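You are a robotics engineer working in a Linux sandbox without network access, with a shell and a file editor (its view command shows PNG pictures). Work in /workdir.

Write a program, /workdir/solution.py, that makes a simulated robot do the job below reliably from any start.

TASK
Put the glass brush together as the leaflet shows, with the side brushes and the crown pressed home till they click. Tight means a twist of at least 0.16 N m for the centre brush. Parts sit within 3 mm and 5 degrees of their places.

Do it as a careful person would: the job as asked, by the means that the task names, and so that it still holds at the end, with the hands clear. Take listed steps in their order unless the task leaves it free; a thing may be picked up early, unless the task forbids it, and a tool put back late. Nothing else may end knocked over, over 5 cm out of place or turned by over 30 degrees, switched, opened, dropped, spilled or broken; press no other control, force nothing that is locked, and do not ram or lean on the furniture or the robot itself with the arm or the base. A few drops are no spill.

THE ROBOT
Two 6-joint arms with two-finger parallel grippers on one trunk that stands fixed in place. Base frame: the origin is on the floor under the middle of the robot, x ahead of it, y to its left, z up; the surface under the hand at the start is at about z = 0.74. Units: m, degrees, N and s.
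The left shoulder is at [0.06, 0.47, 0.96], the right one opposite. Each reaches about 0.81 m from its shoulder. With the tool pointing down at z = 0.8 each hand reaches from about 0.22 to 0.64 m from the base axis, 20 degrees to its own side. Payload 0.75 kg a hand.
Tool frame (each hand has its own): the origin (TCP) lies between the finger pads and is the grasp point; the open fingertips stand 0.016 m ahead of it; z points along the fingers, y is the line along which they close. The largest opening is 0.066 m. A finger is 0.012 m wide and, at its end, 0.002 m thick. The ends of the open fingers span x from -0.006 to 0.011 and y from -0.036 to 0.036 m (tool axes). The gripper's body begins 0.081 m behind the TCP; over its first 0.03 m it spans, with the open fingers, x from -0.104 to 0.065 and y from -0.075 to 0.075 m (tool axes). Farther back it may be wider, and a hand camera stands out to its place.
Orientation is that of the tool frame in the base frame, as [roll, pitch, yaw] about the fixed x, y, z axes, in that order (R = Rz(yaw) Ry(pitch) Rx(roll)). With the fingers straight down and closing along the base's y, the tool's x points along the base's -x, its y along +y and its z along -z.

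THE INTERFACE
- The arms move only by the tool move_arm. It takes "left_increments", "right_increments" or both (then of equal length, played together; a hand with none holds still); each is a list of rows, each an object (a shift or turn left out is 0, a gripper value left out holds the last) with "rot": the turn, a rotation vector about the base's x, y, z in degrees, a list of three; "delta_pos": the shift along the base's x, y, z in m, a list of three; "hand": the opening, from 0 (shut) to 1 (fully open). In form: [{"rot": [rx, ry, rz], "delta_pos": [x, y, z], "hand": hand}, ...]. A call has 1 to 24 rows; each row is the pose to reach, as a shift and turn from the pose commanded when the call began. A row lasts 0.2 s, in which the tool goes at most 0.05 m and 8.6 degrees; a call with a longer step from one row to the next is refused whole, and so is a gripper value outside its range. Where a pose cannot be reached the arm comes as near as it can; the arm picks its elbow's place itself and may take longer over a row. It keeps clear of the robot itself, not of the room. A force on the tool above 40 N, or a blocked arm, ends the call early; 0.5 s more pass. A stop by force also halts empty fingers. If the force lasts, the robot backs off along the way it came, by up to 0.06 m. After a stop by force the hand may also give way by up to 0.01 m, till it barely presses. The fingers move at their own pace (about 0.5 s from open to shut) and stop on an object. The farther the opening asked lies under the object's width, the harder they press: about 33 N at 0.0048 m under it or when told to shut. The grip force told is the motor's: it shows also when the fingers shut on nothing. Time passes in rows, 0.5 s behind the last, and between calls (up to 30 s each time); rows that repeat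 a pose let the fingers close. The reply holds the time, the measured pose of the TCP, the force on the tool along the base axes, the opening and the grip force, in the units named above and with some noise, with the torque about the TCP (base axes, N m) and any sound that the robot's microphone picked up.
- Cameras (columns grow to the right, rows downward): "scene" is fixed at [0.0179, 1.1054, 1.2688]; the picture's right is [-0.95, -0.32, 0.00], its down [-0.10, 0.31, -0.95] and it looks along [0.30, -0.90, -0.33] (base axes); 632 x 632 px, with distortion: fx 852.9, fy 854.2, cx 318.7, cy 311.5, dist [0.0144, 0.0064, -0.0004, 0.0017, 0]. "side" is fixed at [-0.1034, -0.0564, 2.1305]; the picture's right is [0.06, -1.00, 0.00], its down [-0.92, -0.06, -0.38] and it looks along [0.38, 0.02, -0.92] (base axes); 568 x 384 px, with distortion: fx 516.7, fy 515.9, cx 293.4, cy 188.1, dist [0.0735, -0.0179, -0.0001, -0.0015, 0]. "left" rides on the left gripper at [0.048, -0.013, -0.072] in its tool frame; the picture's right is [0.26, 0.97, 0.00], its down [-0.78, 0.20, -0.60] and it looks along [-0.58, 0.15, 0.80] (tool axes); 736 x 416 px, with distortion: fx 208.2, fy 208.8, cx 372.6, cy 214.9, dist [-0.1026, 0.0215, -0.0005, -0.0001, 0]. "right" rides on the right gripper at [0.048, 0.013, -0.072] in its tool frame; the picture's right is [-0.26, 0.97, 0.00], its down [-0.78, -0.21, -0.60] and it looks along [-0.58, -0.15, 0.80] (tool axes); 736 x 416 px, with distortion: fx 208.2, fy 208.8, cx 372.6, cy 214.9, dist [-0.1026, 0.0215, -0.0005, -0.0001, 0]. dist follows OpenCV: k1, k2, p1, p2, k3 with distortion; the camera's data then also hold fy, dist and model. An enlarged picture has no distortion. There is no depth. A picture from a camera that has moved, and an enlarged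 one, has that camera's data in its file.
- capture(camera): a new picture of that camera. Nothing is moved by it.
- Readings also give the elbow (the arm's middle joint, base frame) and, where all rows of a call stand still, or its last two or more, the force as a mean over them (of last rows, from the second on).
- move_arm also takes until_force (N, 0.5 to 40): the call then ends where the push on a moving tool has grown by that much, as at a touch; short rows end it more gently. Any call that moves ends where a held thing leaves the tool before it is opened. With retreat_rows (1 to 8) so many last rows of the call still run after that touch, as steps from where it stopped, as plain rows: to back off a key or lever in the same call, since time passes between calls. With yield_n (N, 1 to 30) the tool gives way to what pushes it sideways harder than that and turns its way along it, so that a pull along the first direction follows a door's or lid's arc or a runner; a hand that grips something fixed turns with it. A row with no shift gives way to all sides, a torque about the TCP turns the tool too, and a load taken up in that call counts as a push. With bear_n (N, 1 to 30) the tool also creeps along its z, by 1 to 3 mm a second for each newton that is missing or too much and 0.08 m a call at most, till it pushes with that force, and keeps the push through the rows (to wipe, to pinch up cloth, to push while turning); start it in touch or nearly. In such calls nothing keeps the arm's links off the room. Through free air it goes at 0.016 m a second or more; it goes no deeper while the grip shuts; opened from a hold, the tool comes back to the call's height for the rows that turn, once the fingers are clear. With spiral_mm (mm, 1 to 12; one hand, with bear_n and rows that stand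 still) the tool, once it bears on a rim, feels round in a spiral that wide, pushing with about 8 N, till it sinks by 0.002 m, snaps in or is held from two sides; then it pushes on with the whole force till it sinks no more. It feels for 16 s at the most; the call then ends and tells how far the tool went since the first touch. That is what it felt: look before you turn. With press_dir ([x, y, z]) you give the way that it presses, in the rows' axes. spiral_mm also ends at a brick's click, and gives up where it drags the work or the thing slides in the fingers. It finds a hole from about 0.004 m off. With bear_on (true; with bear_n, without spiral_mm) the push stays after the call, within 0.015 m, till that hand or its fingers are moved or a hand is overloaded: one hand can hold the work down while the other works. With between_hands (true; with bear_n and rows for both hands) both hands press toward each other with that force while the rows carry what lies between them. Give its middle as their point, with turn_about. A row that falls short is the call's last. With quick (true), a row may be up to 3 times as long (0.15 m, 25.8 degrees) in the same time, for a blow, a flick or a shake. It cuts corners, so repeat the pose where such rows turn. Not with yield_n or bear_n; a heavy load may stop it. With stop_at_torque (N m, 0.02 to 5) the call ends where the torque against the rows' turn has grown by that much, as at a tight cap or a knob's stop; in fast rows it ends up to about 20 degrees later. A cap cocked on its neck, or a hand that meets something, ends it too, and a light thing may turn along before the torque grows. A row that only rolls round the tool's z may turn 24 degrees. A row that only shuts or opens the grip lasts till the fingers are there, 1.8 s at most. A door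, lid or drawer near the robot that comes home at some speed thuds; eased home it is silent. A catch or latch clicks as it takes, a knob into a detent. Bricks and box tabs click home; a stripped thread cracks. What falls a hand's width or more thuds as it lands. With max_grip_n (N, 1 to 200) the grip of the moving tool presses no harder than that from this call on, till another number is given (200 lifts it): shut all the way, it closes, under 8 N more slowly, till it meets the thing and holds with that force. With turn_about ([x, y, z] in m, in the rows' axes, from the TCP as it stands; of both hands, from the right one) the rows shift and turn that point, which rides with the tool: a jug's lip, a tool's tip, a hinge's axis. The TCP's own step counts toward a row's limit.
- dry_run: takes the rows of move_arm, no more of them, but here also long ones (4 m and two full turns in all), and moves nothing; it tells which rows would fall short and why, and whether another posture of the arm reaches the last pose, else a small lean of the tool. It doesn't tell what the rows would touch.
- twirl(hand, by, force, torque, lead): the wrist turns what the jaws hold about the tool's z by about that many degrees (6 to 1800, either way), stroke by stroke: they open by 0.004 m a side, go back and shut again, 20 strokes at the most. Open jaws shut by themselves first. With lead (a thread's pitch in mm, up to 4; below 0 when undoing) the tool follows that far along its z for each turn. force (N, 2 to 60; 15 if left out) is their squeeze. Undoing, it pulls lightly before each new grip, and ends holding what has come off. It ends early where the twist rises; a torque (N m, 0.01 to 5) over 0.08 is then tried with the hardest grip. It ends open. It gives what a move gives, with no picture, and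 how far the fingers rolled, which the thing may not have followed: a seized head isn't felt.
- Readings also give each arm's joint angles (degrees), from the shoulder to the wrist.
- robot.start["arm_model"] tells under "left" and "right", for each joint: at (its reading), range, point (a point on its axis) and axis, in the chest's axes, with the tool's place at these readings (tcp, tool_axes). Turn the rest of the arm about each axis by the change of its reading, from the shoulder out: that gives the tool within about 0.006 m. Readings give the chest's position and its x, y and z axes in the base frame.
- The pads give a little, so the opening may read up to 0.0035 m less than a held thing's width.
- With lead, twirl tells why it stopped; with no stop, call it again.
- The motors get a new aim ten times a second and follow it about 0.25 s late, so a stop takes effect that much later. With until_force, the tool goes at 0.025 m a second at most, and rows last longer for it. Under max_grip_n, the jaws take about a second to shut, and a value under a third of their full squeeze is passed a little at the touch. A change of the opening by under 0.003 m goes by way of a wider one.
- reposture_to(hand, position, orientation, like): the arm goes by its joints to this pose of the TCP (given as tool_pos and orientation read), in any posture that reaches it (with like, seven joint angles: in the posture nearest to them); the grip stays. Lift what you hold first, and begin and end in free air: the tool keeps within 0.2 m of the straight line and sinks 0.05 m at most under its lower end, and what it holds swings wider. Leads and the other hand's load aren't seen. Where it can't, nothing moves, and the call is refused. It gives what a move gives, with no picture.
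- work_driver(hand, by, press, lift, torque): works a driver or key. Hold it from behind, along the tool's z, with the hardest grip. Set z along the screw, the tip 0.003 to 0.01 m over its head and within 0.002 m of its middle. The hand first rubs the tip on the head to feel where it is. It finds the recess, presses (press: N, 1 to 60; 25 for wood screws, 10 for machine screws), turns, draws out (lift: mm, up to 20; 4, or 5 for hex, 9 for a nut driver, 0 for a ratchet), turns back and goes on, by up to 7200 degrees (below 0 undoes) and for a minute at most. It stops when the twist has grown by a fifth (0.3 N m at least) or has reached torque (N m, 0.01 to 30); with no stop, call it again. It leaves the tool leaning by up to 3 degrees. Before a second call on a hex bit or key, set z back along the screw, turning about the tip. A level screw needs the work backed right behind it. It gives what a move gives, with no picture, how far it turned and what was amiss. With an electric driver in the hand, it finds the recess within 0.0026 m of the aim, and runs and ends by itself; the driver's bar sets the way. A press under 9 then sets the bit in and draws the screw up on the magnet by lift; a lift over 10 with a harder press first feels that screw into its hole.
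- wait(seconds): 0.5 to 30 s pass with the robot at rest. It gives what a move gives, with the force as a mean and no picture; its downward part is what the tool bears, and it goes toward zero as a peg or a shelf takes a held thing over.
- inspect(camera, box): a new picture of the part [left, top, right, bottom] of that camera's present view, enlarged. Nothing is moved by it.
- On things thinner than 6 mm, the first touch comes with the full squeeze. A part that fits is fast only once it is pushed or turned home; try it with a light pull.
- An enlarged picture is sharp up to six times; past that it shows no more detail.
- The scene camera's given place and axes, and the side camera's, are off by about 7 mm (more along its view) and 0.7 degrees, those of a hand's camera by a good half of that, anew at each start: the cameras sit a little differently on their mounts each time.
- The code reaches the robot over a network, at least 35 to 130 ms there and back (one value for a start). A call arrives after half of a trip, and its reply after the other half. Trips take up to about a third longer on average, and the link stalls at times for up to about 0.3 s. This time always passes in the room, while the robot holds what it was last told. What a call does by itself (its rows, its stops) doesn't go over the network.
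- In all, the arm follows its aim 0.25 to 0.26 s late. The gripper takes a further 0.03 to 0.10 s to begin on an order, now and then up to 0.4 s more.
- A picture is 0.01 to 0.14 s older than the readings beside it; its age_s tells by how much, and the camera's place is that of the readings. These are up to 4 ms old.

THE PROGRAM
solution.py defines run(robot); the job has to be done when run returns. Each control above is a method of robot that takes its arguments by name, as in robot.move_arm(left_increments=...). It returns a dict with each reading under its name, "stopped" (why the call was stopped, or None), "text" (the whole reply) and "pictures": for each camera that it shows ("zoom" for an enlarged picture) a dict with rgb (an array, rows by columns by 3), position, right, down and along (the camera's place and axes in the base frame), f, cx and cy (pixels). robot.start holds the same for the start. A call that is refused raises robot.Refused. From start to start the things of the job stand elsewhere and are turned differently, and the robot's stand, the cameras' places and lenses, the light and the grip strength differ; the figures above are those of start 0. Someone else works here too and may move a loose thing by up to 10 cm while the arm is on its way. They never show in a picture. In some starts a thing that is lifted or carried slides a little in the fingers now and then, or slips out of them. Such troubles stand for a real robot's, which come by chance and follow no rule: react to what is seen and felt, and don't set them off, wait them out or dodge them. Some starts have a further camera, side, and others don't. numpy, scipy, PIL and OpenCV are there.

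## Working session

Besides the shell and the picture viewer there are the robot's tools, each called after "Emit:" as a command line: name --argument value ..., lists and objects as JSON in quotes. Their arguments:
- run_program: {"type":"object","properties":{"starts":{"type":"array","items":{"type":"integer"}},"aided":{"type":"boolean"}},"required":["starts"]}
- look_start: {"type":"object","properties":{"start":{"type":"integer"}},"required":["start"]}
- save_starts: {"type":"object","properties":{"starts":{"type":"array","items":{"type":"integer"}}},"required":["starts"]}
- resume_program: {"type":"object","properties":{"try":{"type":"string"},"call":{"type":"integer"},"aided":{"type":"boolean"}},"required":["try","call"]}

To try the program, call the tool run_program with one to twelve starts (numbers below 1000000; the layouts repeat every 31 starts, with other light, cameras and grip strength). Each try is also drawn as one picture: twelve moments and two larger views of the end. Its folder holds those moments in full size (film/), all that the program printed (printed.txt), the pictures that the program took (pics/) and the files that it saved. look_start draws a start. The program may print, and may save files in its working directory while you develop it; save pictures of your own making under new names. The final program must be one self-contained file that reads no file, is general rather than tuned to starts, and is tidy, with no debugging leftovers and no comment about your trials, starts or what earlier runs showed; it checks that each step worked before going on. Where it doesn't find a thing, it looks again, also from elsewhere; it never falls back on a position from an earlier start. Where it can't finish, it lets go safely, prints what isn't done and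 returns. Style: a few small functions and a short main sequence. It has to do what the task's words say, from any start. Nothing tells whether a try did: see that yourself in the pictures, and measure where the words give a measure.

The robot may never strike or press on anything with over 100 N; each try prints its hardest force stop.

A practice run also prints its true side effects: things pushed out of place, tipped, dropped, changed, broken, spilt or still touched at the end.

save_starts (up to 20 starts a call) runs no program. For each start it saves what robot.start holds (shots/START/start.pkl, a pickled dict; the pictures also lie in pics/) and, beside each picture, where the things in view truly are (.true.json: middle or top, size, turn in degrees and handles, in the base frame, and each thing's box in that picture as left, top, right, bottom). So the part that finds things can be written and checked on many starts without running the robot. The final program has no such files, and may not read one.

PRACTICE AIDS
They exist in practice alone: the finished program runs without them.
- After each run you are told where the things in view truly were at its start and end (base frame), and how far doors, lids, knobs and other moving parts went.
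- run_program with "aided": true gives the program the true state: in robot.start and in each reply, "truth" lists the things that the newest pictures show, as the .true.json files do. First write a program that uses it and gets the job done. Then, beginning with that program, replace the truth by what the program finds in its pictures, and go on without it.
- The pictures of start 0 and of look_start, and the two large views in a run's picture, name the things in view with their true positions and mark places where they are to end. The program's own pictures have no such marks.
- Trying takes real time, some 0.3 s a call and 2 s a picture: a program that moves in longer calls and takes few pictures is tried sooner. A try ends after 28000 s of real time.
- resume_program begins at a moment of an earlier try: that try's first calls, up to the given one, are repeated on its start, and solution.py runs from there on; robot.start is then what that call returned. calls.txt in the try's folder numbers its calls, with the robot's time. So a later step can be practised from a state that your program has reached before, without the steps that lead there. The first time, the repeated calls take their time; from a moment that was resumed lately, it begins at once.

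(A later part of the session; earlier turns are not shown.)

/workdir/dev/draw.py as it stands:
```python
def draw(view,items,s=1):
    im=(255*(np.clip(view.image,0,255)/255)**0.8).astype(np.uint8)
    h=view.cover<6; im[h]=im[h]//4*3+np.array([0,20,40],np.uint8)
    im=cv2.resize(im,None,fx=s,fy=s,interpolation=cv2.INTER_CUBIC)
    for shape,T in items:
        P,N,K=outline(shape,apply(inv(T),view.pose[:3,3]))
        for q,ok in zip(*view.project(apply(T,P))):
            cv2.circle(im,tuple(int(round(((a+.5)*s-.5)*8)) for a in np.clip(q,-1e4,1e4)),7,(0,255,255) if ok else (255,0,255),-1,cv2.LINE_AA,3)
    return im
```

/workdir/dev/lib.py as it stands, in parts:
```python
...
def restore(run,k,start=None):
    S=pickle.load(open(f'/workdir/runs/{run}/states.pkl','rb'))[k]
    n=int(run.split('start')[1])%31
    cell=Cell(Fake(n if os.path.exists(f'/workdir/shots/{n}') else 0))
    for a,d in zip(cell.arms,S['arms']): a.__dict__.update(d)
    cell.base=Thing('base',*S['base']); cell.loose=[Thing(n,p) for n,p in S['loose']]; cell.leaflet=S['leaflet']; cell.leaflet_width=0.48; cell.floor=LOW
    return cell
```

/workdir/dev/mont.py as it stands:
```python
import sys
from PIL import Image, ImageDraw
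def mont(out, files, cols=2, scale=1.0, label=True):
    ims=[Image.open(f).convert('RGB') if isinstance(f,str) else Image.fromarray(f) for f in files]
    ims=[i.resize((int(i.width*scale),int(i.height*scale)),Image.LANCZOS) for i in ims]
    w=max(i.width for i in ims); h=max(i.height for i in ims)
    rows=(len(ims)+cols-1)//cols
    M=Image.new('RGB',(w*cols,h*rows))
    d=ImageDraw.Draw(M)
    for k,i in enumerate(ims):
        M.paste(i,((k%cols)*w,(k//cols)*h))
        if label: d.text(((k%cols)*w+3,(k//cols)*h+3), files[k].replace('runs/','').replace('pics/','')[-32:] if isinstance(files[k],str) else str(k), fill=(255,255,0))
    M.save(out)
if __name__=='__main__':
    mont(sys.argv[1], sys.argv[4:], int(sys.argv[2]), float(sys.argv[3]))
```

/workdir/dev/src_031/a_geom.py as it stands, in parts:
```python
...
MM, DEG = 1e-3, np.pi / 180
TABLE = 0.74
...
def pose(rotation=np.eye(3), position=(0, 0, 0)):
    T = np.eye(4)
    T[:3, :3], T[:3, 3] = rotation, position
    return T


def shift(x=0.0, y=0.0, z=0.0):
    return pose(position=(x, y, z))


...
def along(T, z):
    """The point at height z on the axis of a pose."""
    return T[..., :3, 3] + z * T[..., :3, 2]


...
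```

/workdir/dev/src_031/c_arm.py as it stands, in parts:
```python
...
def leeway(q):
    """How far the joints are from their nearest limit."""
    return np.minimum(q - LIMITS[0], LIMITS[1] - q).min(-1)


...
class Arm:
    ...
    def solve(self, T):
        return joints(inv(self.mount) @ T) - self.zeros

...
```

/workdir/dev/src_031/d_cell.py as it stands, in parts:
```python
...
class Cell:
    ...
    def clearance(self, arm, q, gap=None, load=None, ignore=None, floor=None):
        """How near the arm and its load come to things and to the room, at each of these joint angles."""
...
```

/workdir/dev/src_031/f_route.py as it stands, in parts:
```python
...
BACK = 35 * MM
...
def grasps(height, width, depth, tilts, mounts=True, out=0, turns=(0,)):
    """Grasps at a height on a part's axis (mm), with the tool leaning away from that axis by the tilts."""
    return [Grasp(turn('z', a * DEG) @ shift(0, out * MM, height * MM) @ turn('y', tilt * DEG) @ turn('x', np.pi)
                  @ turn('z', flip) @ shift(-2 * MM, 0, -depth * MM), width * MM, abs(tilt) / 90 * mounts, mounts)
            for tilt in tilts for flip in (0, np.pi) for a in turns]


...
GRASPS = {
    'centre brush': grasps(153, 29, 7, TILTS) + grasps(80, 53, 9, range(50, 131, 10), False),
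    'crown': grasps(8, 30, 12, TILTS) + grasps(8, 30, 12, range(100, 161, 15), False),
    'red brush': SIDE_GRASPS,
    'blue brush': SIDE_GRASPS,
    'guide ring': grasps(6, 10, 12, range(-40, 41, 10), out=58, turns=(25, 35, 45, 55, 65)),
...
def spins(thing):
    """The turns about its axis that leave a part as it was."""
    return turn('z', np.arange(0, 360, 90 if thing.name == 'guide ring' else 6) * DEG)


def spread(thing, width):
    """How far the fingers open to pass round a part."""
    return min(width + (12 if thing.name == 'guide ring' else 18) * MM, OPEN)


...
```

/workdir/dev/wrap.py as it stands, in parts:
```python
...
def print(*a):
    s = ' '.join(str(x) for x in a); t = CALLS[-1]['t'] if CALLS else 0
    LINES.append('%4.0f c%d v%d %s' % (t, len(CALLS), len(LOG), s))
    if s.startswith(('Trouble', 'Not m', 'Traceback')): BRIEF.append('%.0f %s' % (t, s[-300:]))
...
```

```bash
cd /workdir && grep -vE "^ *[0-9]+ c[0-9]+ v[0-9]+ +(miss|tighten)" runs/032_start99/lines.txt | cut -c1-200 | awk '$1>1080 && $1<1640'; grep -E "find" runs/032_start99/lines.txt | head -14
```

```text
1111 c351 v49  see base 2 mid [-0.2 -0.1  0.2] rot [-0. -0.  0.] s0.64 n1566
1111 c351 v51  see red br 2 mid [0.  0.1 0.3] rot [-0.  -0.1  0. ] s0.68 n411
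1111 c351 v51   above seat 0.3
1111 c351 v51 The red brush is mounted.
1138 c357 v51  find blue b 2 [447.2 238.6 773.4] up0.04 s0.63 335
1138 c357 v53 take blue brush left 80 True
1150 c360 v53  see blue b 1 mid [ 0.1  0.4 -2.2] rot [-0.2 -0.  -0. ] s0.70 n166
1156 c364 v54   grip t1156 [ 1.2 -2.4  4. ] F [ 5.6 -4.6  8.1] w16.5 
1194 c373 v54  see blue b 2 mid [-0.1  3.1 -1.5] rot [0.2 0.4 0. ] s0.62 n302
1194 c373 v56  see base 2 mid [ 0.2 -0.2  0.2] rot [ 0. -0.  0.] s0.63 n1868
1203 c377 v56   dip t1203 [ 0.5  0.  -2.6] F [ 5.4 -2.4 -0.8] w16.5 
1206 c378 v56   down t1206 [ 1.1 -0.4  2.1] F [ 0.2  0.1 -0.9] w16.5 
1207 c379 v56   press t1207 [ 0.9 -0.6  2.1] F [-2.7  1.7  3. ] w16.5 
1208 c380 v56   press t1208 [ 1.  -0.6  1.9] F [-5.   2.5  4.5] w16.5 
1209 c381 v56   press t1209 [ 1.3 -0.3  0.8] F [-6.   6.2  8.9] w16.5 heard: snap
1233 c389 v56  see base 2 mid [-0.1  0.7  0.1] rot [ 0.  -0.1 -0.1] s0.66 n1525
1233 c389 v58  see blue b 2 mid [ 0.3 -0.3  0.2] rot [ 0. -0. -0.] s0.63 n361
1233 c389 v58   above seat 0.2
1233 c389 v58 The blue brush is mounted.
1265 c395 v58  find blue b 2 [594.4 295.7 804.8] up-0.35 s0.08 41
1265 c395 v60  find blue b 2 [745.5 207.3 761.6] up-0.09 s0.37 112
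1265 c395 v60  find blue b 2 [715.2 236.7 767.1] up0.12 s0.41 89
1265 c395 v60  find blue b 2 [779.4 201.8 758.2] up-0.12 s0.45 69
1265 c395 v60  find blue b 2 [765.6 225.5 760.6] up-0.13 s0.44 72
1265 c395 v60 take blue brush left 40 True
1285 c398 v60  see blue b 1 mid [ 0.5 -0.1  2.1] rot [0.2 0.1 0. ] s0.33 n128
1285 c398 v61 Trouble: the blue brush has moved.
1377 c420 v69  find base 8 [448.5   5.3 854.2] up1.00 s0.61 1308
1377 c420 v69  find blue b 8 [723.5 211.7 764.8] up-0.34 s0.15 115
1377 c420 v69  find blue b 8 [721.1 206.  761.7] up0.03 s0.56 374
1377 c420 v69  find guide  8 [ 523.3 -343.5  755.5] up1.00 s0.70 629
1406 c424 v69  find blue b 2 [718.2 206.7 764.1] up0.00 s0.69 324
1436 c431 v71  find guide  2 [ 523.6 -342.3  753.7] up1.00 s0.71 402
1436 c431 v73 take guide ring right 0 True
1450 c435 v73  see guide  1 mid [ 0.4 -0.3  0.3] rot [0.1 0.1 0.1] s0.82 n237
1457 c439 v74   grip t1457 [-0.4  1.3 -0. ] F [-2.   0.  -0.1] w9.9 
1459 c440 v74 put down [[ 0.   0.   1. ]
1472 c446 v74 Trouble: no hand could get at the blue brush.
1541 c464 v82  find base 8 [447.7   6.  855.3] up1.00 s0.63 1152
1541 c464 v82  find blue b 8 [719.8 207.  761.1] up0.02 s0.54 522
1541 c464 v82  find guide  8 [ 493.9 -209.9  755.7] up1.00 s0.68 699
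1565 c468 v82  find blue b 2 [718.6 207.3 764.6] up-0.00 s0.70 346
1591 c474 v84  find guide  2 [ 495.2 -209.8  754. ] up1.00 s0.71 407
1591 c474 v86 take guide ring right 10 True
1601 c477 v86  see guide  1 mid [-0.4 -0.1  0.4] rot [ 0.2  0.  -0.1] s0.78 n214
1605 c479 v87   grip t1605 [ 0.7 -0.4 -0.3] F [-6.5 -2.2  0.5] w8.8 
1608 c480 v87 put down [[ 0.   0.   1. ]
1627 c487 v87 Trouble: no hand could get at the blue brush.
 292 c67 v8  find base 8 [451.9  -0.6 760.1] up1.00 s0.78 1016
 292 c67 v8  find centre 8 [ 559.  -220.1  827.2] up1.00 s0.55 477
 292 c67 v8  find crown 8 [ 609.2 -137.6  758.4] up-0.95 s0.52 101
 292 c67 v8  find red br 8 [371.9 134.6 816.1] up1.00 s0.57 302
 292 c67 v8  find red br 8 [516.6 447.9 770.6] up0.19 s0.29 172
 292 c67 v8  find red br 8 [491.7 395.2 794.5] up0.76 s0.38 177
 292 c67 v8  find red br 8 [508.6 447.5 788.1] up0.30 s0.24 143
 292 c67 v8  find red br 8 [491.4 394.4 814.7] up1.00 s0.52 276
 292 c67 v8  find blue b 8 [445.1 240.9 772.3] up0.06 s0.55 537
 292 c67 v8  find blue b 8 [593.7 318.  802.6] up-0.54 s0.45 181
 292 c67 v8  find guide  8 [ 523.1 -342.7  756. ] up1.00 s0.74 932
 340 c71 v8  find centre 2 [ 559.2 -219.6  826.8] up1.00 s0.64 407
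 757 c237 v30  find crown 2 [ 607.3 -138.1  758.7] up1.00 s0.67 126
 885 c276 v37  find red br 2 [372.5 132.7 819.3] up1.00 s0.70 310
```

View /workdir/runs/032_start99/film.png

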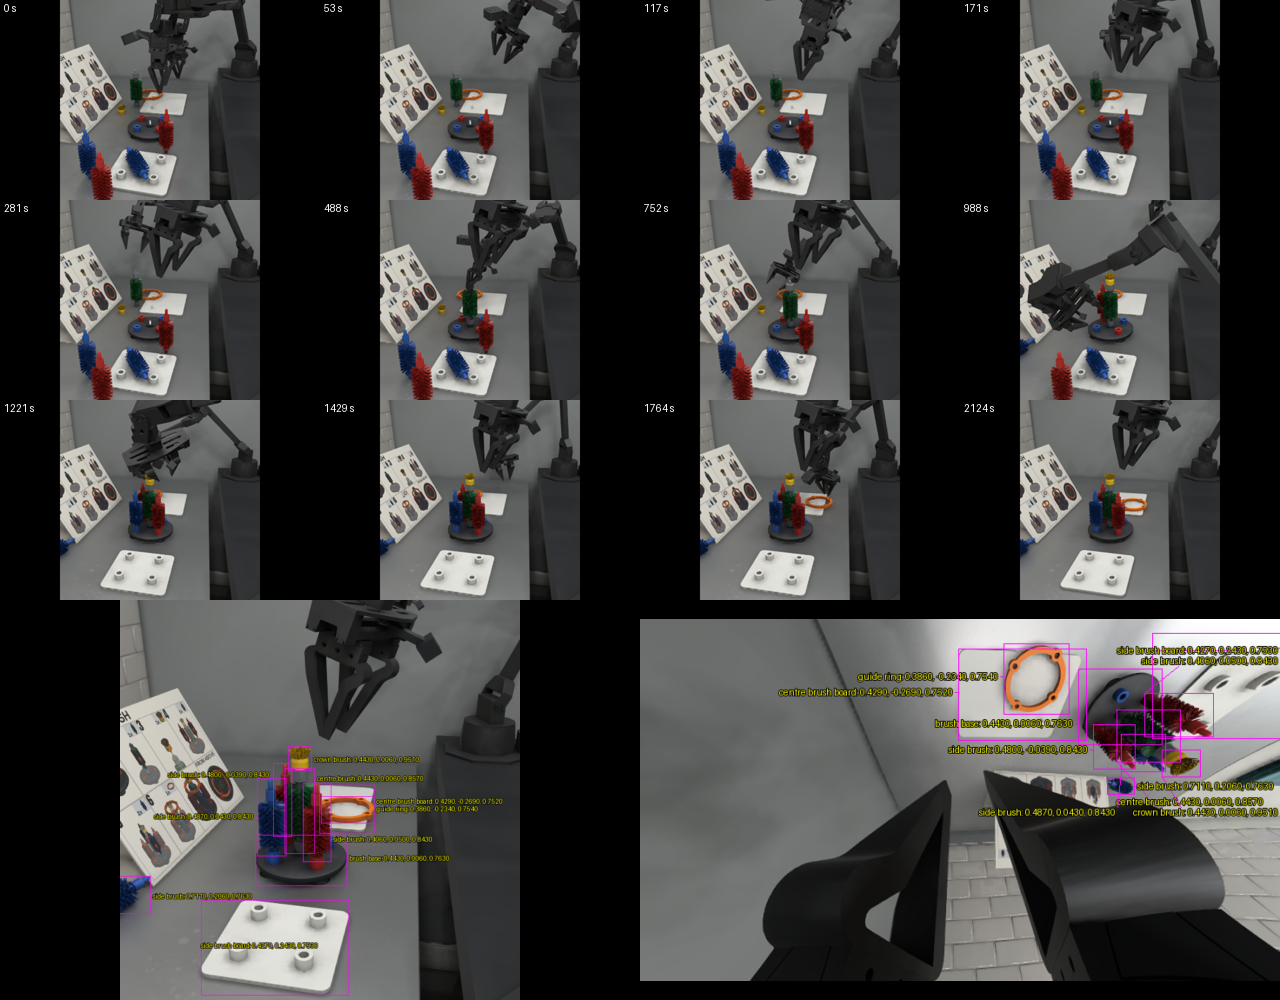

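```bash
cd /workdir && cat dev/show.py dev/lib.py; cat src/b_vision.py
```

```text
from lib import *
run,tags=sys.argv[1],sys.argv[2].split(',')
L=[l for l in pickle.load(open(f'runs/{run}/log.pkl','rb')) if l['tag'] in tags or tags==['all']]
a=sys.argv[3:]; print(len(L))
if len(a)>2: L=eval('L['+a[2]+']')
ims=[draw(unkeep(l),l.get('items',[])) for l in L]
ims=[cv2.resize(i,None,fx=500/max(i.shape),fy=500/max(i.shape),interpolation=cv2.INTER_AREA) if len(a)>1 and float(a[1])<1 else i for i in ims]
mont('/tmp/a.png',ims,int(a[0]) if a else 2,max(1,float(a[1])) if len(a)>1 else 1)
import glob,os
exec(''.join(open(f).read() for f in sorted(glob.glob('/workdir/src/*.py'))))
np.set_printoptions(precision=2,suppress=True,linewidth=170)
import pickle,sys,time
from mont import mont
exec(open('/workdir/dev/draw.py').read())
exec(open('/workdir/dev/debug.py').read())
np.set_printoptions(precision=2,suppress=True,linewidth=170)
def unkeep(l):
    v=View.__new__(View); v.image=(l['image'] if 'image' in l else cv2.imdecode(l['jpg'],1)).astype(np.float32); v.size=np.array(v.image.shape[1::-1])
    v.cover=cv2.imdecode(l['cover'],-1).astype(np.float32)/1e4 if 'cover' in l else np.where(np.unpackbits(l['hidden'])[:v.size.prod()].reshape(v.image.shape[:2]),0,9).astype(np.float32)
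    for k in ('pose','told','focal','centre','lens'): setattr(v,k,l[k])
    return v
import json
def truth(s):
    seen={}
    for f in glob.glob(f'/workdir/shots/{s}/**/*.true.json',recursive=True):
        j=json.load(open(f))
        for t in (j if isinstance(j,list) else j['things']): seen[(t['name'],tuple(t['centre']))]=t
    return list(seen.values())
class Fake:
    def __init__(s,n): s.start=pickle.load(open(f'/workdir/shots/{n}/start.pkl','rb'))
def restore(run,k,start=None):
    S=pickle.load(open(f'/workdir/runs/{run}/states.pkl','rb'))[k]
    n=int(run.split('start')[1])%31
    cell=Cell(Fake(n if os.path.exists(f'/workdir/shots/{n}') else 0))
    for a,d in zip(cell.arms,S['arms']): a.__dict__.update(d)
    cell.base=Thing('base',*S['base']); cell.loose=[Thing(n,p) for n,p in S['loose']]; cell.leaflet=S['leaflet']; cell.leaflet_width=0.48; cell.floor=LOW
    return cell


# ---------------------------------------------------------------- pictures

TINTS = {'red': (.94, -.57, -.57), 'blue': (-.77, -.37, .94), 'green': (-.67, .94, -.47), 'yellow': (.5, .5, -1),
         'orange': (1, 0, -1), 'black': (-.33, -.33, -.33), 'grey': (.33, .33, .33)}
HUES = {'red': (-20, 13), 'orange': (13, 38), 'yellow': (38, 72), 'green': (85, 165), 'blue': (198, 255)}


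class View:
    """A picture with its camera: told is the pose as read, pose the calibrated one."""

    def __init__(self, picture):
        axes = np.array([picture['right'], picture['down'], picture['along']]).T
        self.told = self.pose = pose(Rotation.from_matrix(axes).as_matrix(), picture['position'])
        self.focal = np.array([picture['f'], picture.get('fy', picture['f'])])
        self.centre = np.array([picture['cx'], picture['cy']], float)
        self.lens = picture.get('dist', (0, 0))[:2]
        image = cv2.GaussianBlur(picture['rgb'].astype(np.float32), (0, 0), 0.8)
        pixels = image.reshape(-1, 3)[::7]
        grey = pixels[(pixels.max(1) < 240) & (pixels.min(1) > 40) & (pixels.min(1) > 0.7 * pixels.max(1))]
        if len(grey) > 100:
            image *= np.median(grey.mean(1, keepdims=True) / grey, axis=0)
        self.image, self.size = image, np.array(image.shape[1::-1])
        self.cover = np.full(image.shape[:2], 9, np.float32)

    def stretch(self, x):
        r2 = (x ** 2).sum(-1, keepdims=True)
        return 1 + self.lens[0] * r2 + self.lens[1] * r2 ** 2

    def pixels(self, points):
        X = (points - self.pose[:3, 3]) @ self.pose[:3, :3]
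        x = np.clip(X[..., :2] / np.maximum(X[..., 2:], 1e-4), -5, 5)
        return x * self.stretch(x) * self.focal + self.centre

    def rays(self, pixels):
        x = bent = (np.asarray(pixels, float) - self.centre) / self.focal
        for _ in range(20):
            x = bent / self.stretch(x)
        return np.concatenate([x, np.ones_like(x[..., :1])], -1) @ self.pose[:3, :3].T

    def on_level(self, pixels, z):
        rays = self.rays(pixels)
        return self.pose[:3, 3] + rays * (z - self.pose[2, 3]) / np.minimum(rays[..., 2:], -1e-3)

    def lookup(self, mask, pixels):
        u = np.clip(np.rint(pixels), 0, self.size - 1).astype(int)
        return mask[u[..., 1], u[..., 0]]

    def depth(self, points):
        return (points - self.pose[:3, 3]) @ self.pose[:3, 2]

    def project(self, points):
        """The pixels of points, and which of them lie in the picture and are not covered."""
        pixels, depth = self.pixels(points), self.depth(points)
        inside = ((pixels > 2) & (pixels < self.size - 3)).all(-1)
        return pixels, inside & (depth > 0) & (depth < self.lookup(self.cover, pixels))

    def hide(self, groups):
        """Marks what groups of balls (x, y, z, radius) cover, and from what depth on."""
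        corners = np.array(list(itertools.product((-0.75, 0.75), repeat=3))) @ self.pose[:3, :3].T
        hulls = [(balls[:, None, :3] + (balls[:, None, 3:] + 1 * MM) * corners).reshape(-1, 3) for balls in groups]
        hulls = [hull[self.depth(hull) > 8 * MM] for hull in hulls]
        for hull in sorted(filter(len, hulls), key=lambda hull: -self.depth(hull).min()):
            border = cv2.convexHull(np.clip(self.pixels(hull), -9e3, 9e3).astype(np.int32))
            cv2.fillConvexPoly(self.cover, border, float(self.depth(hull).min()) - 2 * MM)

    def mask(self, colour):
        hue, saturation, value = cv2.split(cv2.cvtColor(self.image, cv2.COLOR_RGB2HSV))
        hue = (hue + 20) % 360 - 20
        return (saturation > 0.4) & (saturation * value > 9) & (hue >= HUES[colour][0]) & (hue < HUES[colour][1])


def first_hit(size, eye, rays):
    """How far along each ray a solid is met (infinite where it is missed)."""
    x, y, z0, z1, r0, r1, bore, _ = size
    dz = np.where(abs(rays[:, 2]) < 1e-9, 1e-9, rays[:, 2])
    t0, t1 = np.sort([(z0 - eye[2]) / dz, (z1 - eye[2]) / dz], axis=0)
    t0, slope, o = np.maximum(t0, 0), (r1 - r0) / (z1 - z0), eye[:2] - (x, y)
    r_eye = r0 + slope * (eye[2] - z0)
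    a = (rays[:, :2] ** 2).sum(1) - (slope * dz) ** 2
    b, c = rays[:, :2] @ o - r_eye * slope * dz, o @ o - r_eye ** 2
    wall = (-b - np.sqrt(np.maximum(b * b - a * c, 0))) / np.where(abs(a) < 1e-12, 1e-12, a)
    wall = np.where((b * b > a * c) & (wall >= t0) & (wall <= t1), wall, np.inf)
    t = np.where(a * t0 ** 2 + 2 * b * t0 + c <= 0, t0, wall)
    through = np.maximum(norm(o + rays[:, :2] * t0[:, None], axis=1), norm(o + rays[:, :2] * t1[:, None], axis=1))
    return np.where((t1 > 0) & (through >= bore), t, np.inf)


def edges(size, eye, step=2 * MM):
    """Points on a solid's rims and flanks as seen from the eye, with their tangents."""
    x, y, z0, z1, r0, r1, bore, _ = size
    for z, r in [(z0, r0), (z1, r1)] + [(z0, bore), (z1, bore)] * bool(bore):
        a = np.linspace(0, 2 * np.pi, int(np.clip(2 * np.pi * r / step, 16, 120)), endpoint=False)
        yield np.c_[x + r * np.cos(a), y + r * np.sin(a), z + 0 * a, -np.sin(a), np.cos(a), 0 * a]
    o = eye[:2] - (x, y)
    cosine = (r0 + (r1 - r0) / (z1 - z0) * (eye[2] - z0)) / (norm(o) + 1e-9)
    for side in (-1, 1) * bool(abs(cosine) < 1):
        a = np.arctan2(o[1], o[0]) + side * np.arccos(cosine)
        foot, head = (np.array([x + r * np.cos(a), y + r * np.sin(a), z]) for r, z in [(r0, z0), (r1, z1)])
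        n = max(2, int((z1 - z0) / step))
        yield np.c_[foot + (np.arange(n)[:, None] + 0.5) / n * (head - foot), np.tile(head - foot, (n, 1))]


def outline(shape, eye):
    """Where a shape's colours end as seen from the eye: points, outward normals and their solids."""
    found = [np.vstack(list(edges(size, eye))) for _, size in shape]
    owner = np.repeat(np.arange(len(shape)), [len(f) for f in found])
    points, tangents = np.hsplit(np.vstack(found), 2)
    normals = unit(np.cross(tangents, points - eye))
    depth = np.array([[first_hit(size, eye, points + side * 0.4 * MM * normals - eye) for _, size in shape]
                      + [np.full(len(points), 9.0)] for side in (-1, 1)])
    flip = depth[1].argmin(0) == owner
    inner, outer = np.where(flip, depth[::-1], depth)
    colours = np.array([colour for colour, _ in shape] + [''])
    keep = (inner.argmin(0) == owner) & (colours[outer.argmin(0)] != colours[owner]) & (outer.min(0) > 0.99)
    return points[keep], np.where(flip[:, None], -normals, normals)[keep], owner[keep]


def match_outline(view, shape, T, reach, others):
    """Seeks the picture's edge beside each outline point: rows of gradient, offset, spread, weight."""
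    points, normals, owner = outline(shape, apply(inv(T), view.pose[:3, 3]))
    world = apply(T, points)
    pixels, seen = view.project(world)
    for other in others:
        eye, targets = apply(inv(other.pose), view.pose[:3, 3]), apply(inv(other.pose), world)
        for _, size in other.shape:
            seen &= first_hit(size, eye, targets - eye) > 0.995
    if not seen.any():
        return np.zeros((0, 9))
    points, normals, owner, world, pixels = (a[seen] for a in (points, normals, owner, world, pixels))
    across = (view.pixels(apply(T, points + 0.1 * MM * normals)) - pixels) / (0.1 * MM)
    scale, rough = norm(across, axis=1), np.array([size[7] for _, size in shape])[owner]
    span = np.maximum(reach + 2 * rough, 3 / scale)
    steps = np.linspace(-1.5, 1.5, 61)
    line = (pixels[:, None] + steps[:, None] * (across * span[:, None])[:, None]).astype(np.float32)
    rgb = cv2.remap(view.image, line[..., 0], line[..., 1], cv2.INTER_LINEAR, borderMode=cv2.BORDER_REPLICATE)
    colours = np.array([colour for colour, _ in shape])[owner]
    tint = np.einsum('ijk,ik->ij', rgb, np.array([TINTS[c] for c in colours]))
    light = rgb.mean(2)
    by_hue = np.isin(colours, list(HUES)) & ((rough > 0.6 * MM) | (reach > 2 * MM))
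    tint = tint / (np.where(by_hue[:, None], light, light.mean(1, keepdims=True)) + 40)
    kernel = -steps[20:41] * np.exp(-0.5 * (steps[20:41] / 0.2) ** 2)
    drop = np.lib.stride_tricks.sliding_window_view(tint, 21, axis=1) @ (2 * kernel / abs(kernel).sum())
    drop[colours == 'grey'] = abs(drop[colours == 'grey'])
    k = np.clip((drop * np.exp(-0.5 * steps[10:51] ** 2)).argmax(1), 1, 39)
    before, peak, after = (drop[np.arange(len(k)), k + i] for i in (-1, 0, 1))
    fine = np.clip(0.5 * (before - after) / np.minimum(before - 2 * peak + after, -1e-9), -1, 1)
    offset = (steps[10 + k] + 0.05 * fine) * span
    weight = np.clip(peak / 0.08 - 0.4, 0, 1) * view.project(apply(T, points + normals * offset[:, None]))[1]
    return np.c_[normals, np.cross(points, normals), offset, np.hypot(rough, 0.4 / scale), weight]


class Fit:
    """A shape's pose fitted to pictures; slack says how freely it may leave the guess (mm, degrees)."""

    def __init__(self, views, shape, guess, slack, reach=6, others=()):
        self.pose, prior = guess, np.diag(1 / (np.array(slack) * np.repeat([MM, DEG], 3)) ** 2)
        for span in np.r_[np.geomspace(reach, 1, int(2 + 2 * np.log2(reach))), 0.6, 0.6] * MM:
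            rows = np.vstack([match_outline(view, shape, self.pose, span, others) for view in views])
            J, (offset, spread, weight), x = rows[:, :6], rows[:, 6:].T, np.zeros(6)
            spread = np.maximum(spread, span / 5)
            for _ in range(5):
                agree = weight / (1 + ((J @ x - offset) / (2.5 * spread)) ** 2) ** 2
                information = J.T @ (J * (agree / spread ** 2)[:, None]) / 4 + prior
                pull = J.T @ (agree * offset / spread ** 2) / 4 - prior @ untwist(inv(guess) @ self.pose)
                x = np.linalg.solve(information, pull)
            self.pose = self.pose @ twist(x)
        self.count, self.support, self.score = len(agree), agree.sum(), agree.sum() / max(len(agree), 20)
        self.merit = self.score * self.support


def best_fit(views, shape, guesses, others=(), reach=8):
    """The best fit from pairs of guess and slack, and then from nudged ones, till one is good."""
    fits = []
    for k in range(len(guesses) + 4):
        if k < len(guesses):
            guess, slack = guesses[k]
        else:
            guess, slack = guesses[np.argmax([fit.merit for fit in fits[:len(guesses)]])]
            guess = guess @ twist(random.normal(0, 1, 6) * slack * np.repeat([MM, DEG], 3))
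        fits.append(Fit(views, shape, guess, slack, reach, others))
        best = max(fits, key=lambda fit: fit.merit)
        if best.score > 0.52 and k + 1 >= min(2, len(guesses)):
            break
    return best


def socket_blobs(view):
    for colour in ('red', 'blue'):
        _, _, stats, middles = cv2.connectedComponentsWithStats(view.mask(colour).astype(np.uint8))
        for area, pixel in zip(stats[1:, 4], middles[1:]):
            place = view.on_level(pixel, TABLE + 34 * MM)
            if 12 * MM < np.sqrt(area) * view.depth(place) / view.focal[0] < 45 * MM:
                yield colour, complex(*place[:2]), pixel


def find_base(view):
    """Fits the base to one picture by its red and blue sockets; the camera's pose may be rough."""
    blobs, best = list(socket_blobs(view)), None
    for (one, a, _), (other, b, _), side in itertools.product(blobs, blobs, (1, -1)):
        if (one, other) != ('red', 'blue') or not 60 * MM < abs(b - a) < 105 * MM:
            continue
        spoke = (b - a) / complex(-1, side)
        places = [a - spoke + spoke * 1j ** k for k in range(4)]
        pairs = [(np.r_[SOCKETS[k], 33] * MM, pixel) for k in range(4) for colour, place, pixel in blobs
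                 if colour == SOCKET_COLOURS[k] and abs(place - places[k]) < 16 * MM]
        if len(pairs) < 3:
            continue
        points, pixels = map(np.array, zip(*pairs))
        guess = shift((a - spoke).real, (a - spoke).imag, TABLE) @ turn('z', np.angle(spoke))
        x = least_squares(lambda x: np.r_[(view.pixels(apply(guess @ twist(x), points)) - pixels).ravel(),
                                          30 * x[3:5]], np.zeros(6)).x
        fit = Fit([view], SHAPES['base'], guess @ twist(x), (30, 30, 30, 8, 8, 20))
        if fit.score > (best.score if best else 0.45) and fit.support > 80:
            best = fit
        if best and best.score > 0.6:
            break
    return best
```

```bash
cd /workdir && for s in 75 52; do echo == $s; grep -B8 -A14 "Trouble" runs/032_start$s/lines.txt | cut -c1-170; done; echo; head -20 runs/032_start52/lines.txt
```

```text
== 75
1023 c316 v49    miss 1.4 [ 1.  -0.7  4.5]
1024 c317 v49    miss 0.7 [-0.4  0.5  5.7]
1026 c318 v49    miss 0.3 [-0.1  0.6  6.3]
1028 c319 v49   dip t1028 [ 0.   0.3 -6. ] F [11.3 11.1  1.2] w16.2 
1030 c320 v49   down t1030 [-0.   0.   0.3] F [8.8 9.7 2.7] w16.2 heard: snap
1057 c329 v49  see base 2 mid [ 1.4 -0.3 -0.9] rot [ 0.4  0.  -0.5] s0.49 n1351
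1057 c329 v51  see red br 2 mid [0.6 0.4 2.7] rot [-0.5 -0.   0. ] s0.58 n349
1057 c329 v51   above seat 2.7
1057 c329 v51 Trouble: the red brush is not on its seat.
1148 c349 v59  find base 8 [400.7 -59.2 854.7] up1.00 s0.65 1293
1148 c349 v59  find red br 8 [ 439.8 -102.4  843.2] up1.00 s0.67 328
1148 c349 v59  find blue b 8 [466.4  68.4 819.2] up1.00 s0.58 450
1148 c349 v59  find blue b 8 [486.1 246.6 819. ] up1.00 s0.58 341
1148 c349 v59  find guide  8 [ 453.7 -406.2  756.1] up1.00 s0.74 883
1166 c352 v59  see red br 1 mid [ 0.7 -1.   3.1] rot [-0.1 -0.1  0. ] s0.81 n165
1172 c356 v60   grip t1172 [ 0.1 -0.   1.1] F [-1.5 -1.1  0. ] w16.2 
1173 c357 v60   press t1173 [0.  0.  3.3] F [2.1 2.6 3.4] w16.2 
1175 c358 v60   press t1175 [0.  0.  3.3] F [2.8 2.1 6.7] w16.2 
1176 c359 v60   press t1176 [0.  0.  3.3] F [-7.7 -7.2  3.9] w16.2 
1177 c360 v60   press t1177 [ 0.  -0.   3.2] F [-2.3 -1.5 11.3] w16.2 
1178 c361 v60   press t1178 [0.1 0.  3.2] F [ 1.1  1.9 17.8] w16.2 
1179 c362 v60   press t1179 [0.2 0.1 3.2] F [-6.7 -5.1 15.5] w16.2 
1180 c363 v60   press t1180 [0.3 0.2 3.1] F [-13.2 -13.6  17.6] w16.2 
== 52
 669 c202 v28    tighten M 0.36 F [-3.6 -5.7  8.2] [ 0.  -0.   0.1 -0.3  0.2  1.8] w28.8
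 691 c209 v28  see base 2 mid [ 0.4  0.4 -1. ] rot [-0. -0. -0.] s0.69 n600
 691 c209 v30  see centre 2 mid [ 0.   0.4 -0.4] rot [ 0.1 -0.1 -0. ] s0.61 n624
 691 c209 v30   above seat -0.4
 691 c209 v30 The centre brush is mounted.
 711 c213 v30  find crown 2 [ 573.3 -252.4  757.7] up1.00 s0.66 136
 711 c213 v32 take crown right 20 True
 723 c216 v32  see crown 1 mid [0. 0. 0.] rot [ 0. -0.  0.] s0.00 n88
 723 c216 v33 Trouble: the crown has moved.
 789 c232 v41  find base 8 [479.4 -23.6 843. ] up1.00 s0.64 1376
 789 c232 v41  find crown 8 [ 572.5 -252.5  757.6] up1.00 s0.00 0
 789 c232 v41  find crown 8 [ 546.5 -191.1  763. ] up1.00 s0.50 147
 789 c232 v41  find red br 8 [435.2 219.3 771.3] up-0.02 s0.57 427
 789 c232 v41  find red br 8 [383.  394.8 814.7] up1.00 s0.39 172
 789 c232 v41  find red br 8 [382.9 393.6 815.5] up1.00 s0.39 171
 789 c232 v41  find red br 8 [397.6 421.1 804.5] up0.65 s0.34 175
 789 c232 v41  find red br 8 [381.7 568.4 759.5] up-0.04 s0.49 97
 789 c232 v41  find blue b 8 [530.4 217.  816. ] up1.00 s0.58 195
 789 c232 v41  find blue b 8 [353.4 168.8 770.9] up-0.00 s0.57 599
 789 c232 v41  find guide  8 [ 462.2 -391.5  753. ] up0.99 s0.76 939
 835 c237 v41  find crown 2 [ 546.6 -190.1  757.5] up1.00 s0.68 140
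 835 c237 v43 take crown right 20 True
 846 c240 v43  see crown 1 mid [1.  0.3 0. ] rot [-0. -0. -0.] s0.72 n88
--
1054 c303 v56    miss 0.3 [0.3 0.3 5.1]
1056 c304 v56   dip t1056 [ 0.9 -1.3 -3.5] F [-9.6 -8.5  0.3] w16.6 
1059 c305 v56   down t1059 [ 0.1 -0.4  0.2] F [3.2 2.1 0.7] w16.6 heard: snap
1096 c315 v56  see base 2 mid [ 0.   0.1 -0.3] rot [ 0.1 -0.2 -0.1] s0.61 n1208
1096 c315 v58  see red br 2 mid [-0.3 -0.2  1.1] rot [-0.5  0.2  0. ] s0.60 n465
1096 c315 v58   above seat 1.1
1096 c315 v58 The red brush is mounted.
1114 c318 v58  find red br 2 [380.1 577.6 792.4] up0.07 s0.03 12
1114 c318 v60 Trouble: the red brush is not where it was seen.
1194 c337 v68  find base 8 [479.  -22.9 854.3] up1.00 s0.63 1147
1194 c337 v68  find blue b 8 [529.8 219.3 818.3] up1.00 s0.56 420
1194 c337 v68  find blue b 8 [353.  169.1 769.1] up-0.01 s0.55 562
1194 c337 v68  find guide  8 [ 462.4 -391.3  751.8] up0.99 s0.77 836
1194 c337 v68  find red br 8 [380.2 409.  783.6] up0.58 s0.44 210
1194 c337 v68  find red br 8 [383.9 443.4 793.7] up0.43 s0.26 187
1194 c337 v68  find red br 8 [486.  -64.  805.5] up-0.64 s0.28 27
1194 c337 v68  find red br 8 [387.3 467.5 788.5] up0.22 s0.20 119
1226 c340 v68  find red br 2 [381.3 411.9 777.9] up-0.70 s0.17 78
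1226 c340 v70  find red br 2 [379.1 387.6 820.9] up1.00 s0.70 192
1226 c340 v70 take red brush left 20 True
1239 c343 v70  see red br 1 mid [ 0.5  0.3 -1. ] rot [-0.  0. -0.] s0.71 n67
1243 c345 v71   grip t1243 [-0.1 -0.2  0.1] F [ 1.9  0.3 -0.8] w16.6 
1273 c353 v71  see red br 2 mid [-1.  -0.   0.5] rot [ 0.5 -0.2 -0. ] s0.61 n329

 205 c45 v0 calib [0.6 0.5 0.5 0.5 0.5 0.2] max [1.1 1.1 1.2 1.5 0.9 0.4] last [0.4 0.1] x 1.9
 267 c59 v8  find base 8 [480.  -25.3 760.7] up1.00 s0.78 1073
 267 c59 v8  find centre 8 [ 455.9 -229.4  834.8] up1.00 s0.52 470
 267 c59 v8  find crown 8 [ 574.8 -255.8  757.2] up-0.95 s0.55 125
 267 c59 v8  find red br 8 [435.  218.6 770.7] up-0.01 s0.55 479
 267 c59 v8  find red br 8 [377.3 385.8 818.4] up1.00 s0.39 277
 267 c59 v8  find red br 8 [383.5 409.2 815.8] up0.82 s0.16 131
 267 c59 v8  find blue b 8 [530.  218.8 818.9] up1.00 s0.55 405
 267 c59 v8  find blue b 8 [353.5 169.3 772.2] up-0.02 s0.48 446
 267 c59 v8  find guide  8 [ 463.  -391.1  753.5] up0.99 s0.77 1004
 315 c64 v8  find centre 2 [ 455.1 -227.9  833.9] up1.00 s0.63 368
 315 c64 v10 take centre brush right 25 True
 330 c68 v10  see centre 1 mid [-0.1 -0.7  0.3] rot [ 0.1  0.1 -0. ] s0.71 n234
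 336 c71 v11   grip t336 [ 0.9  0.2 -0.6] F [ 4.9  1.4 -0.4] w28.6 
 364 c79 v11  see centre 2 mid [ 0.9 -0.3 -0.6] rot [ 0.1 -0.5  0. ] s0.57 n519
 364 c79 v13  see base 2 mid [-0.3  0.1 -2.1] rot [0.4 0.  0.1] s0.77 n673
 367 c80 v13    miss 0.6 [-0.  -0.6  1.9]
 369 c81 v13   dip t369 [ 0.6 -0.2 -5.6] F [6.2 6.9 0.9] w28.6 
 371 c82 v13   down t371 [-0.3  0.  -0.6] F [-5.3 -4.8 -6.7] w28.6 
 399 c91 v13  see base 2 mid [-0.2  0.1  0.6] rot [-0.2  0.  -0. ] s0.77 n584
```

```bash
cd /workdir && export PYTHONPATH=$PYTHONPATH:dev && python3 dev/show.py 032_start99 wide 2 1 0:8
```

```text
48
```

View /tmp/a.png

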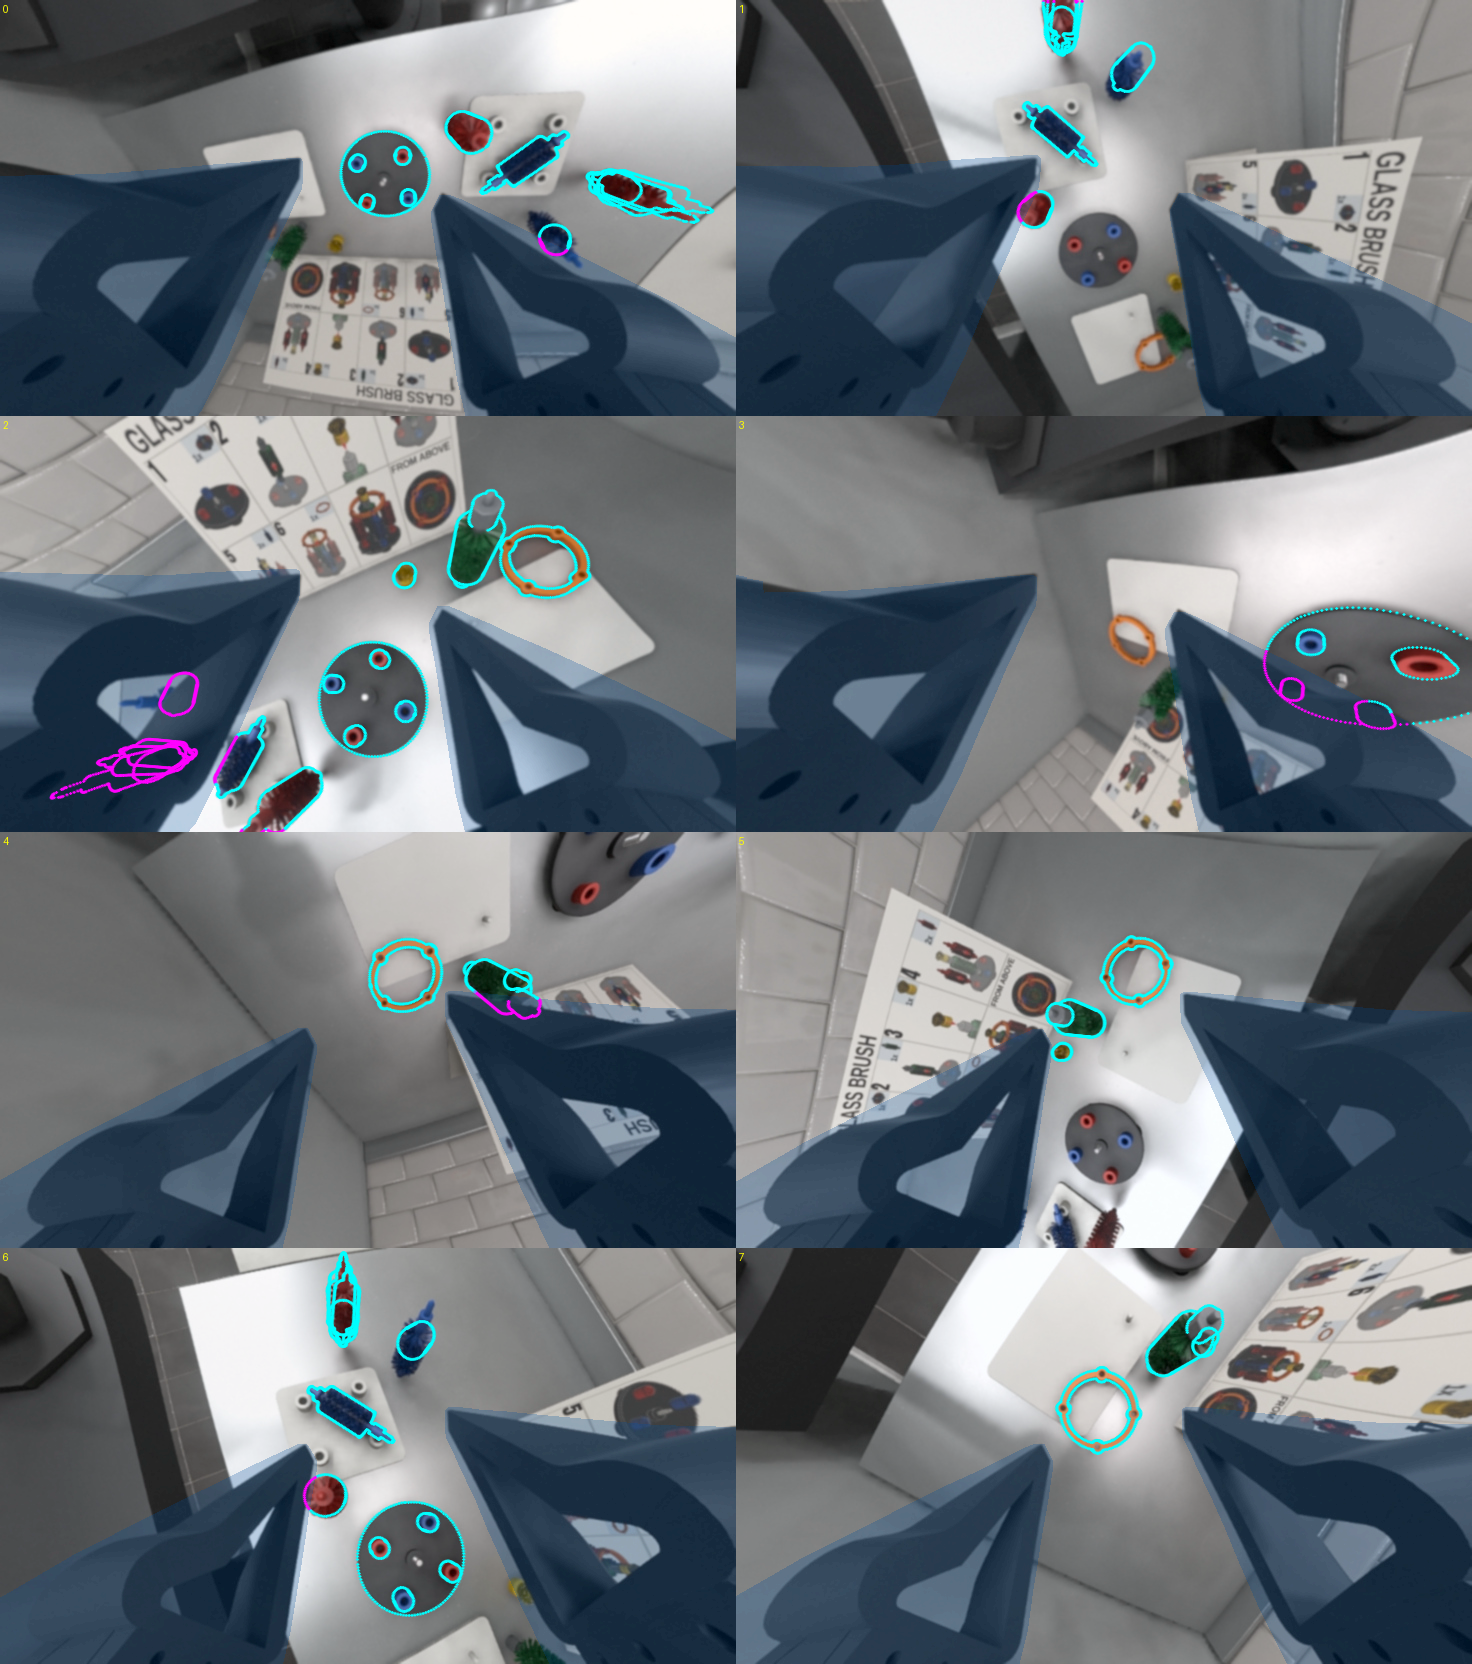

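```bash
cd /workdir && export PYTHONPATH=$PYTHONPATH:dev && cat > /tmp/t.py <<'P'
from lib import *
cell=restore('032_start99',-1)
b=[t for t in cell.loose if t.name=='blue brush'][0]
print(b.pose, along(b.pose,0.158), cell.leaflet)
arm=cell.arms[0]
def probe(gs):
  for g in gs:
    T=b.pose@spins(b)@g.pose
    q=arm.solve(np.array([T,T@shift(z=-BACK),shift(z=.05)@T]))
    lw=leeway(q).min(0); roll=abs(T[:,2,1])
    ok=(lw>DEG)&(roll<.72)
    fr=cell.clearance(arm,q[:,ok],spread(b,g.width),ignore=b,floor=TABLE-.004).min(0) if ok.any() else np.array([-1])
    print(round(np.arccos(-g.pose[2,2])/DEG),g.width,g.mounts,'lee %.1f'%(lw[roll<.72].max()/DEG),ok.sum(),'free %.1f'%(fr.max()/MM))
probe(GRASPS['blue brush'][::2])
print('foot')
probe(grasps(9,11.6,8,range(90,181,10),False)[::2])
P
python3 /tmp/t.py
```

```text
[[-0.94 -0.   -0.35  0.75]
 [ 0.35 -0.01 -0.94  0.28]
 [ 0.   -1.    0.01  0.76]
 [ 0.    0.    0.    1.  ]] [0.69 0.13 0.76] [[ 0.99  0.1   0.    0.66]
 [-0.1   0.99  0.   -0.08]
 [ 0.    0.    1.    0.74]
 [ 0.    0.    0.    1.  ]]
0 0.018000000000000002 True lee -28.8 0 free -1000.0
5 0.018000000000000002 True lee -27.8 0 free -1000.0
10 0.018000000000000002 True lee -26.5 0 free -1000.0
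15 0.018000000000000002 True lee -25.2 0 free -1000.0
20 0.018000000000000002 True lee -24.0 0 free -1000.0
25 0.018000000000000002 True lee -22.8 0 free -1000.0
30 0.018000000000000002 True lee -21.6 0 free -1000.0
35 0.018000000000000002 True lee -20.5 0 free -1000.0
40 0.018000000000000002 True lee -19.4 0 free -1000.0
45 0.018000000000000002 True lee -18.4 0 free -1000.0
50 0.018000000000000002 True lee -17.5 0 free -1000.0
60 0.018000000000000002 True lee -15.9 0 free -1000.0
70 0.018000000000000002 True lee -10.2 0 free -1000.0
80 0.018000000000000002 True lee -3.6 0 free -1000.0
90 0.018000000000000002 True lee -1.0 0 free -1000.0
50 0.045 False lee -17.6 0 free -1000.0
60 0.045 False lee -14.5 0 free -1000.0
70 0.045 False lee -5.1 0 free -1000.0
80 0.045 False lee -1.0 0 free -1000.0
90 0.045 False lee 0.3 0 free -1000.0
100 0.045 False lee -0.9 0 free -1000.0
110 0.045 False lee -4.6 0 free -1000.0
120 0.045 False lee -13.0 0 free -1000.0
130 0.045 False lee -17.6 0 free -1000.0
foot
90 0.0116 False lee -0.8 0 free -1000.0
100 0.0116 False lee -3.1 0 free -1000.0
110 0.0116 False lee -8.8 0 free -1000.0
120 0.0116 False lee -16.1 0 free -1000.0
130 0.0116 False lee -17.7 0 free -1000.0
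140 0.0116 False lee -19.6 0 free -1000.0
150 0.0116 False lee -21.8 0 free -1000.0
160 0.0116 False lee -24.2 0 free -1000.0
170 0.0116 False lee -26.7 0 free -1000.0
180 0.0116 False lee -29.3 0 free -1000.0
```

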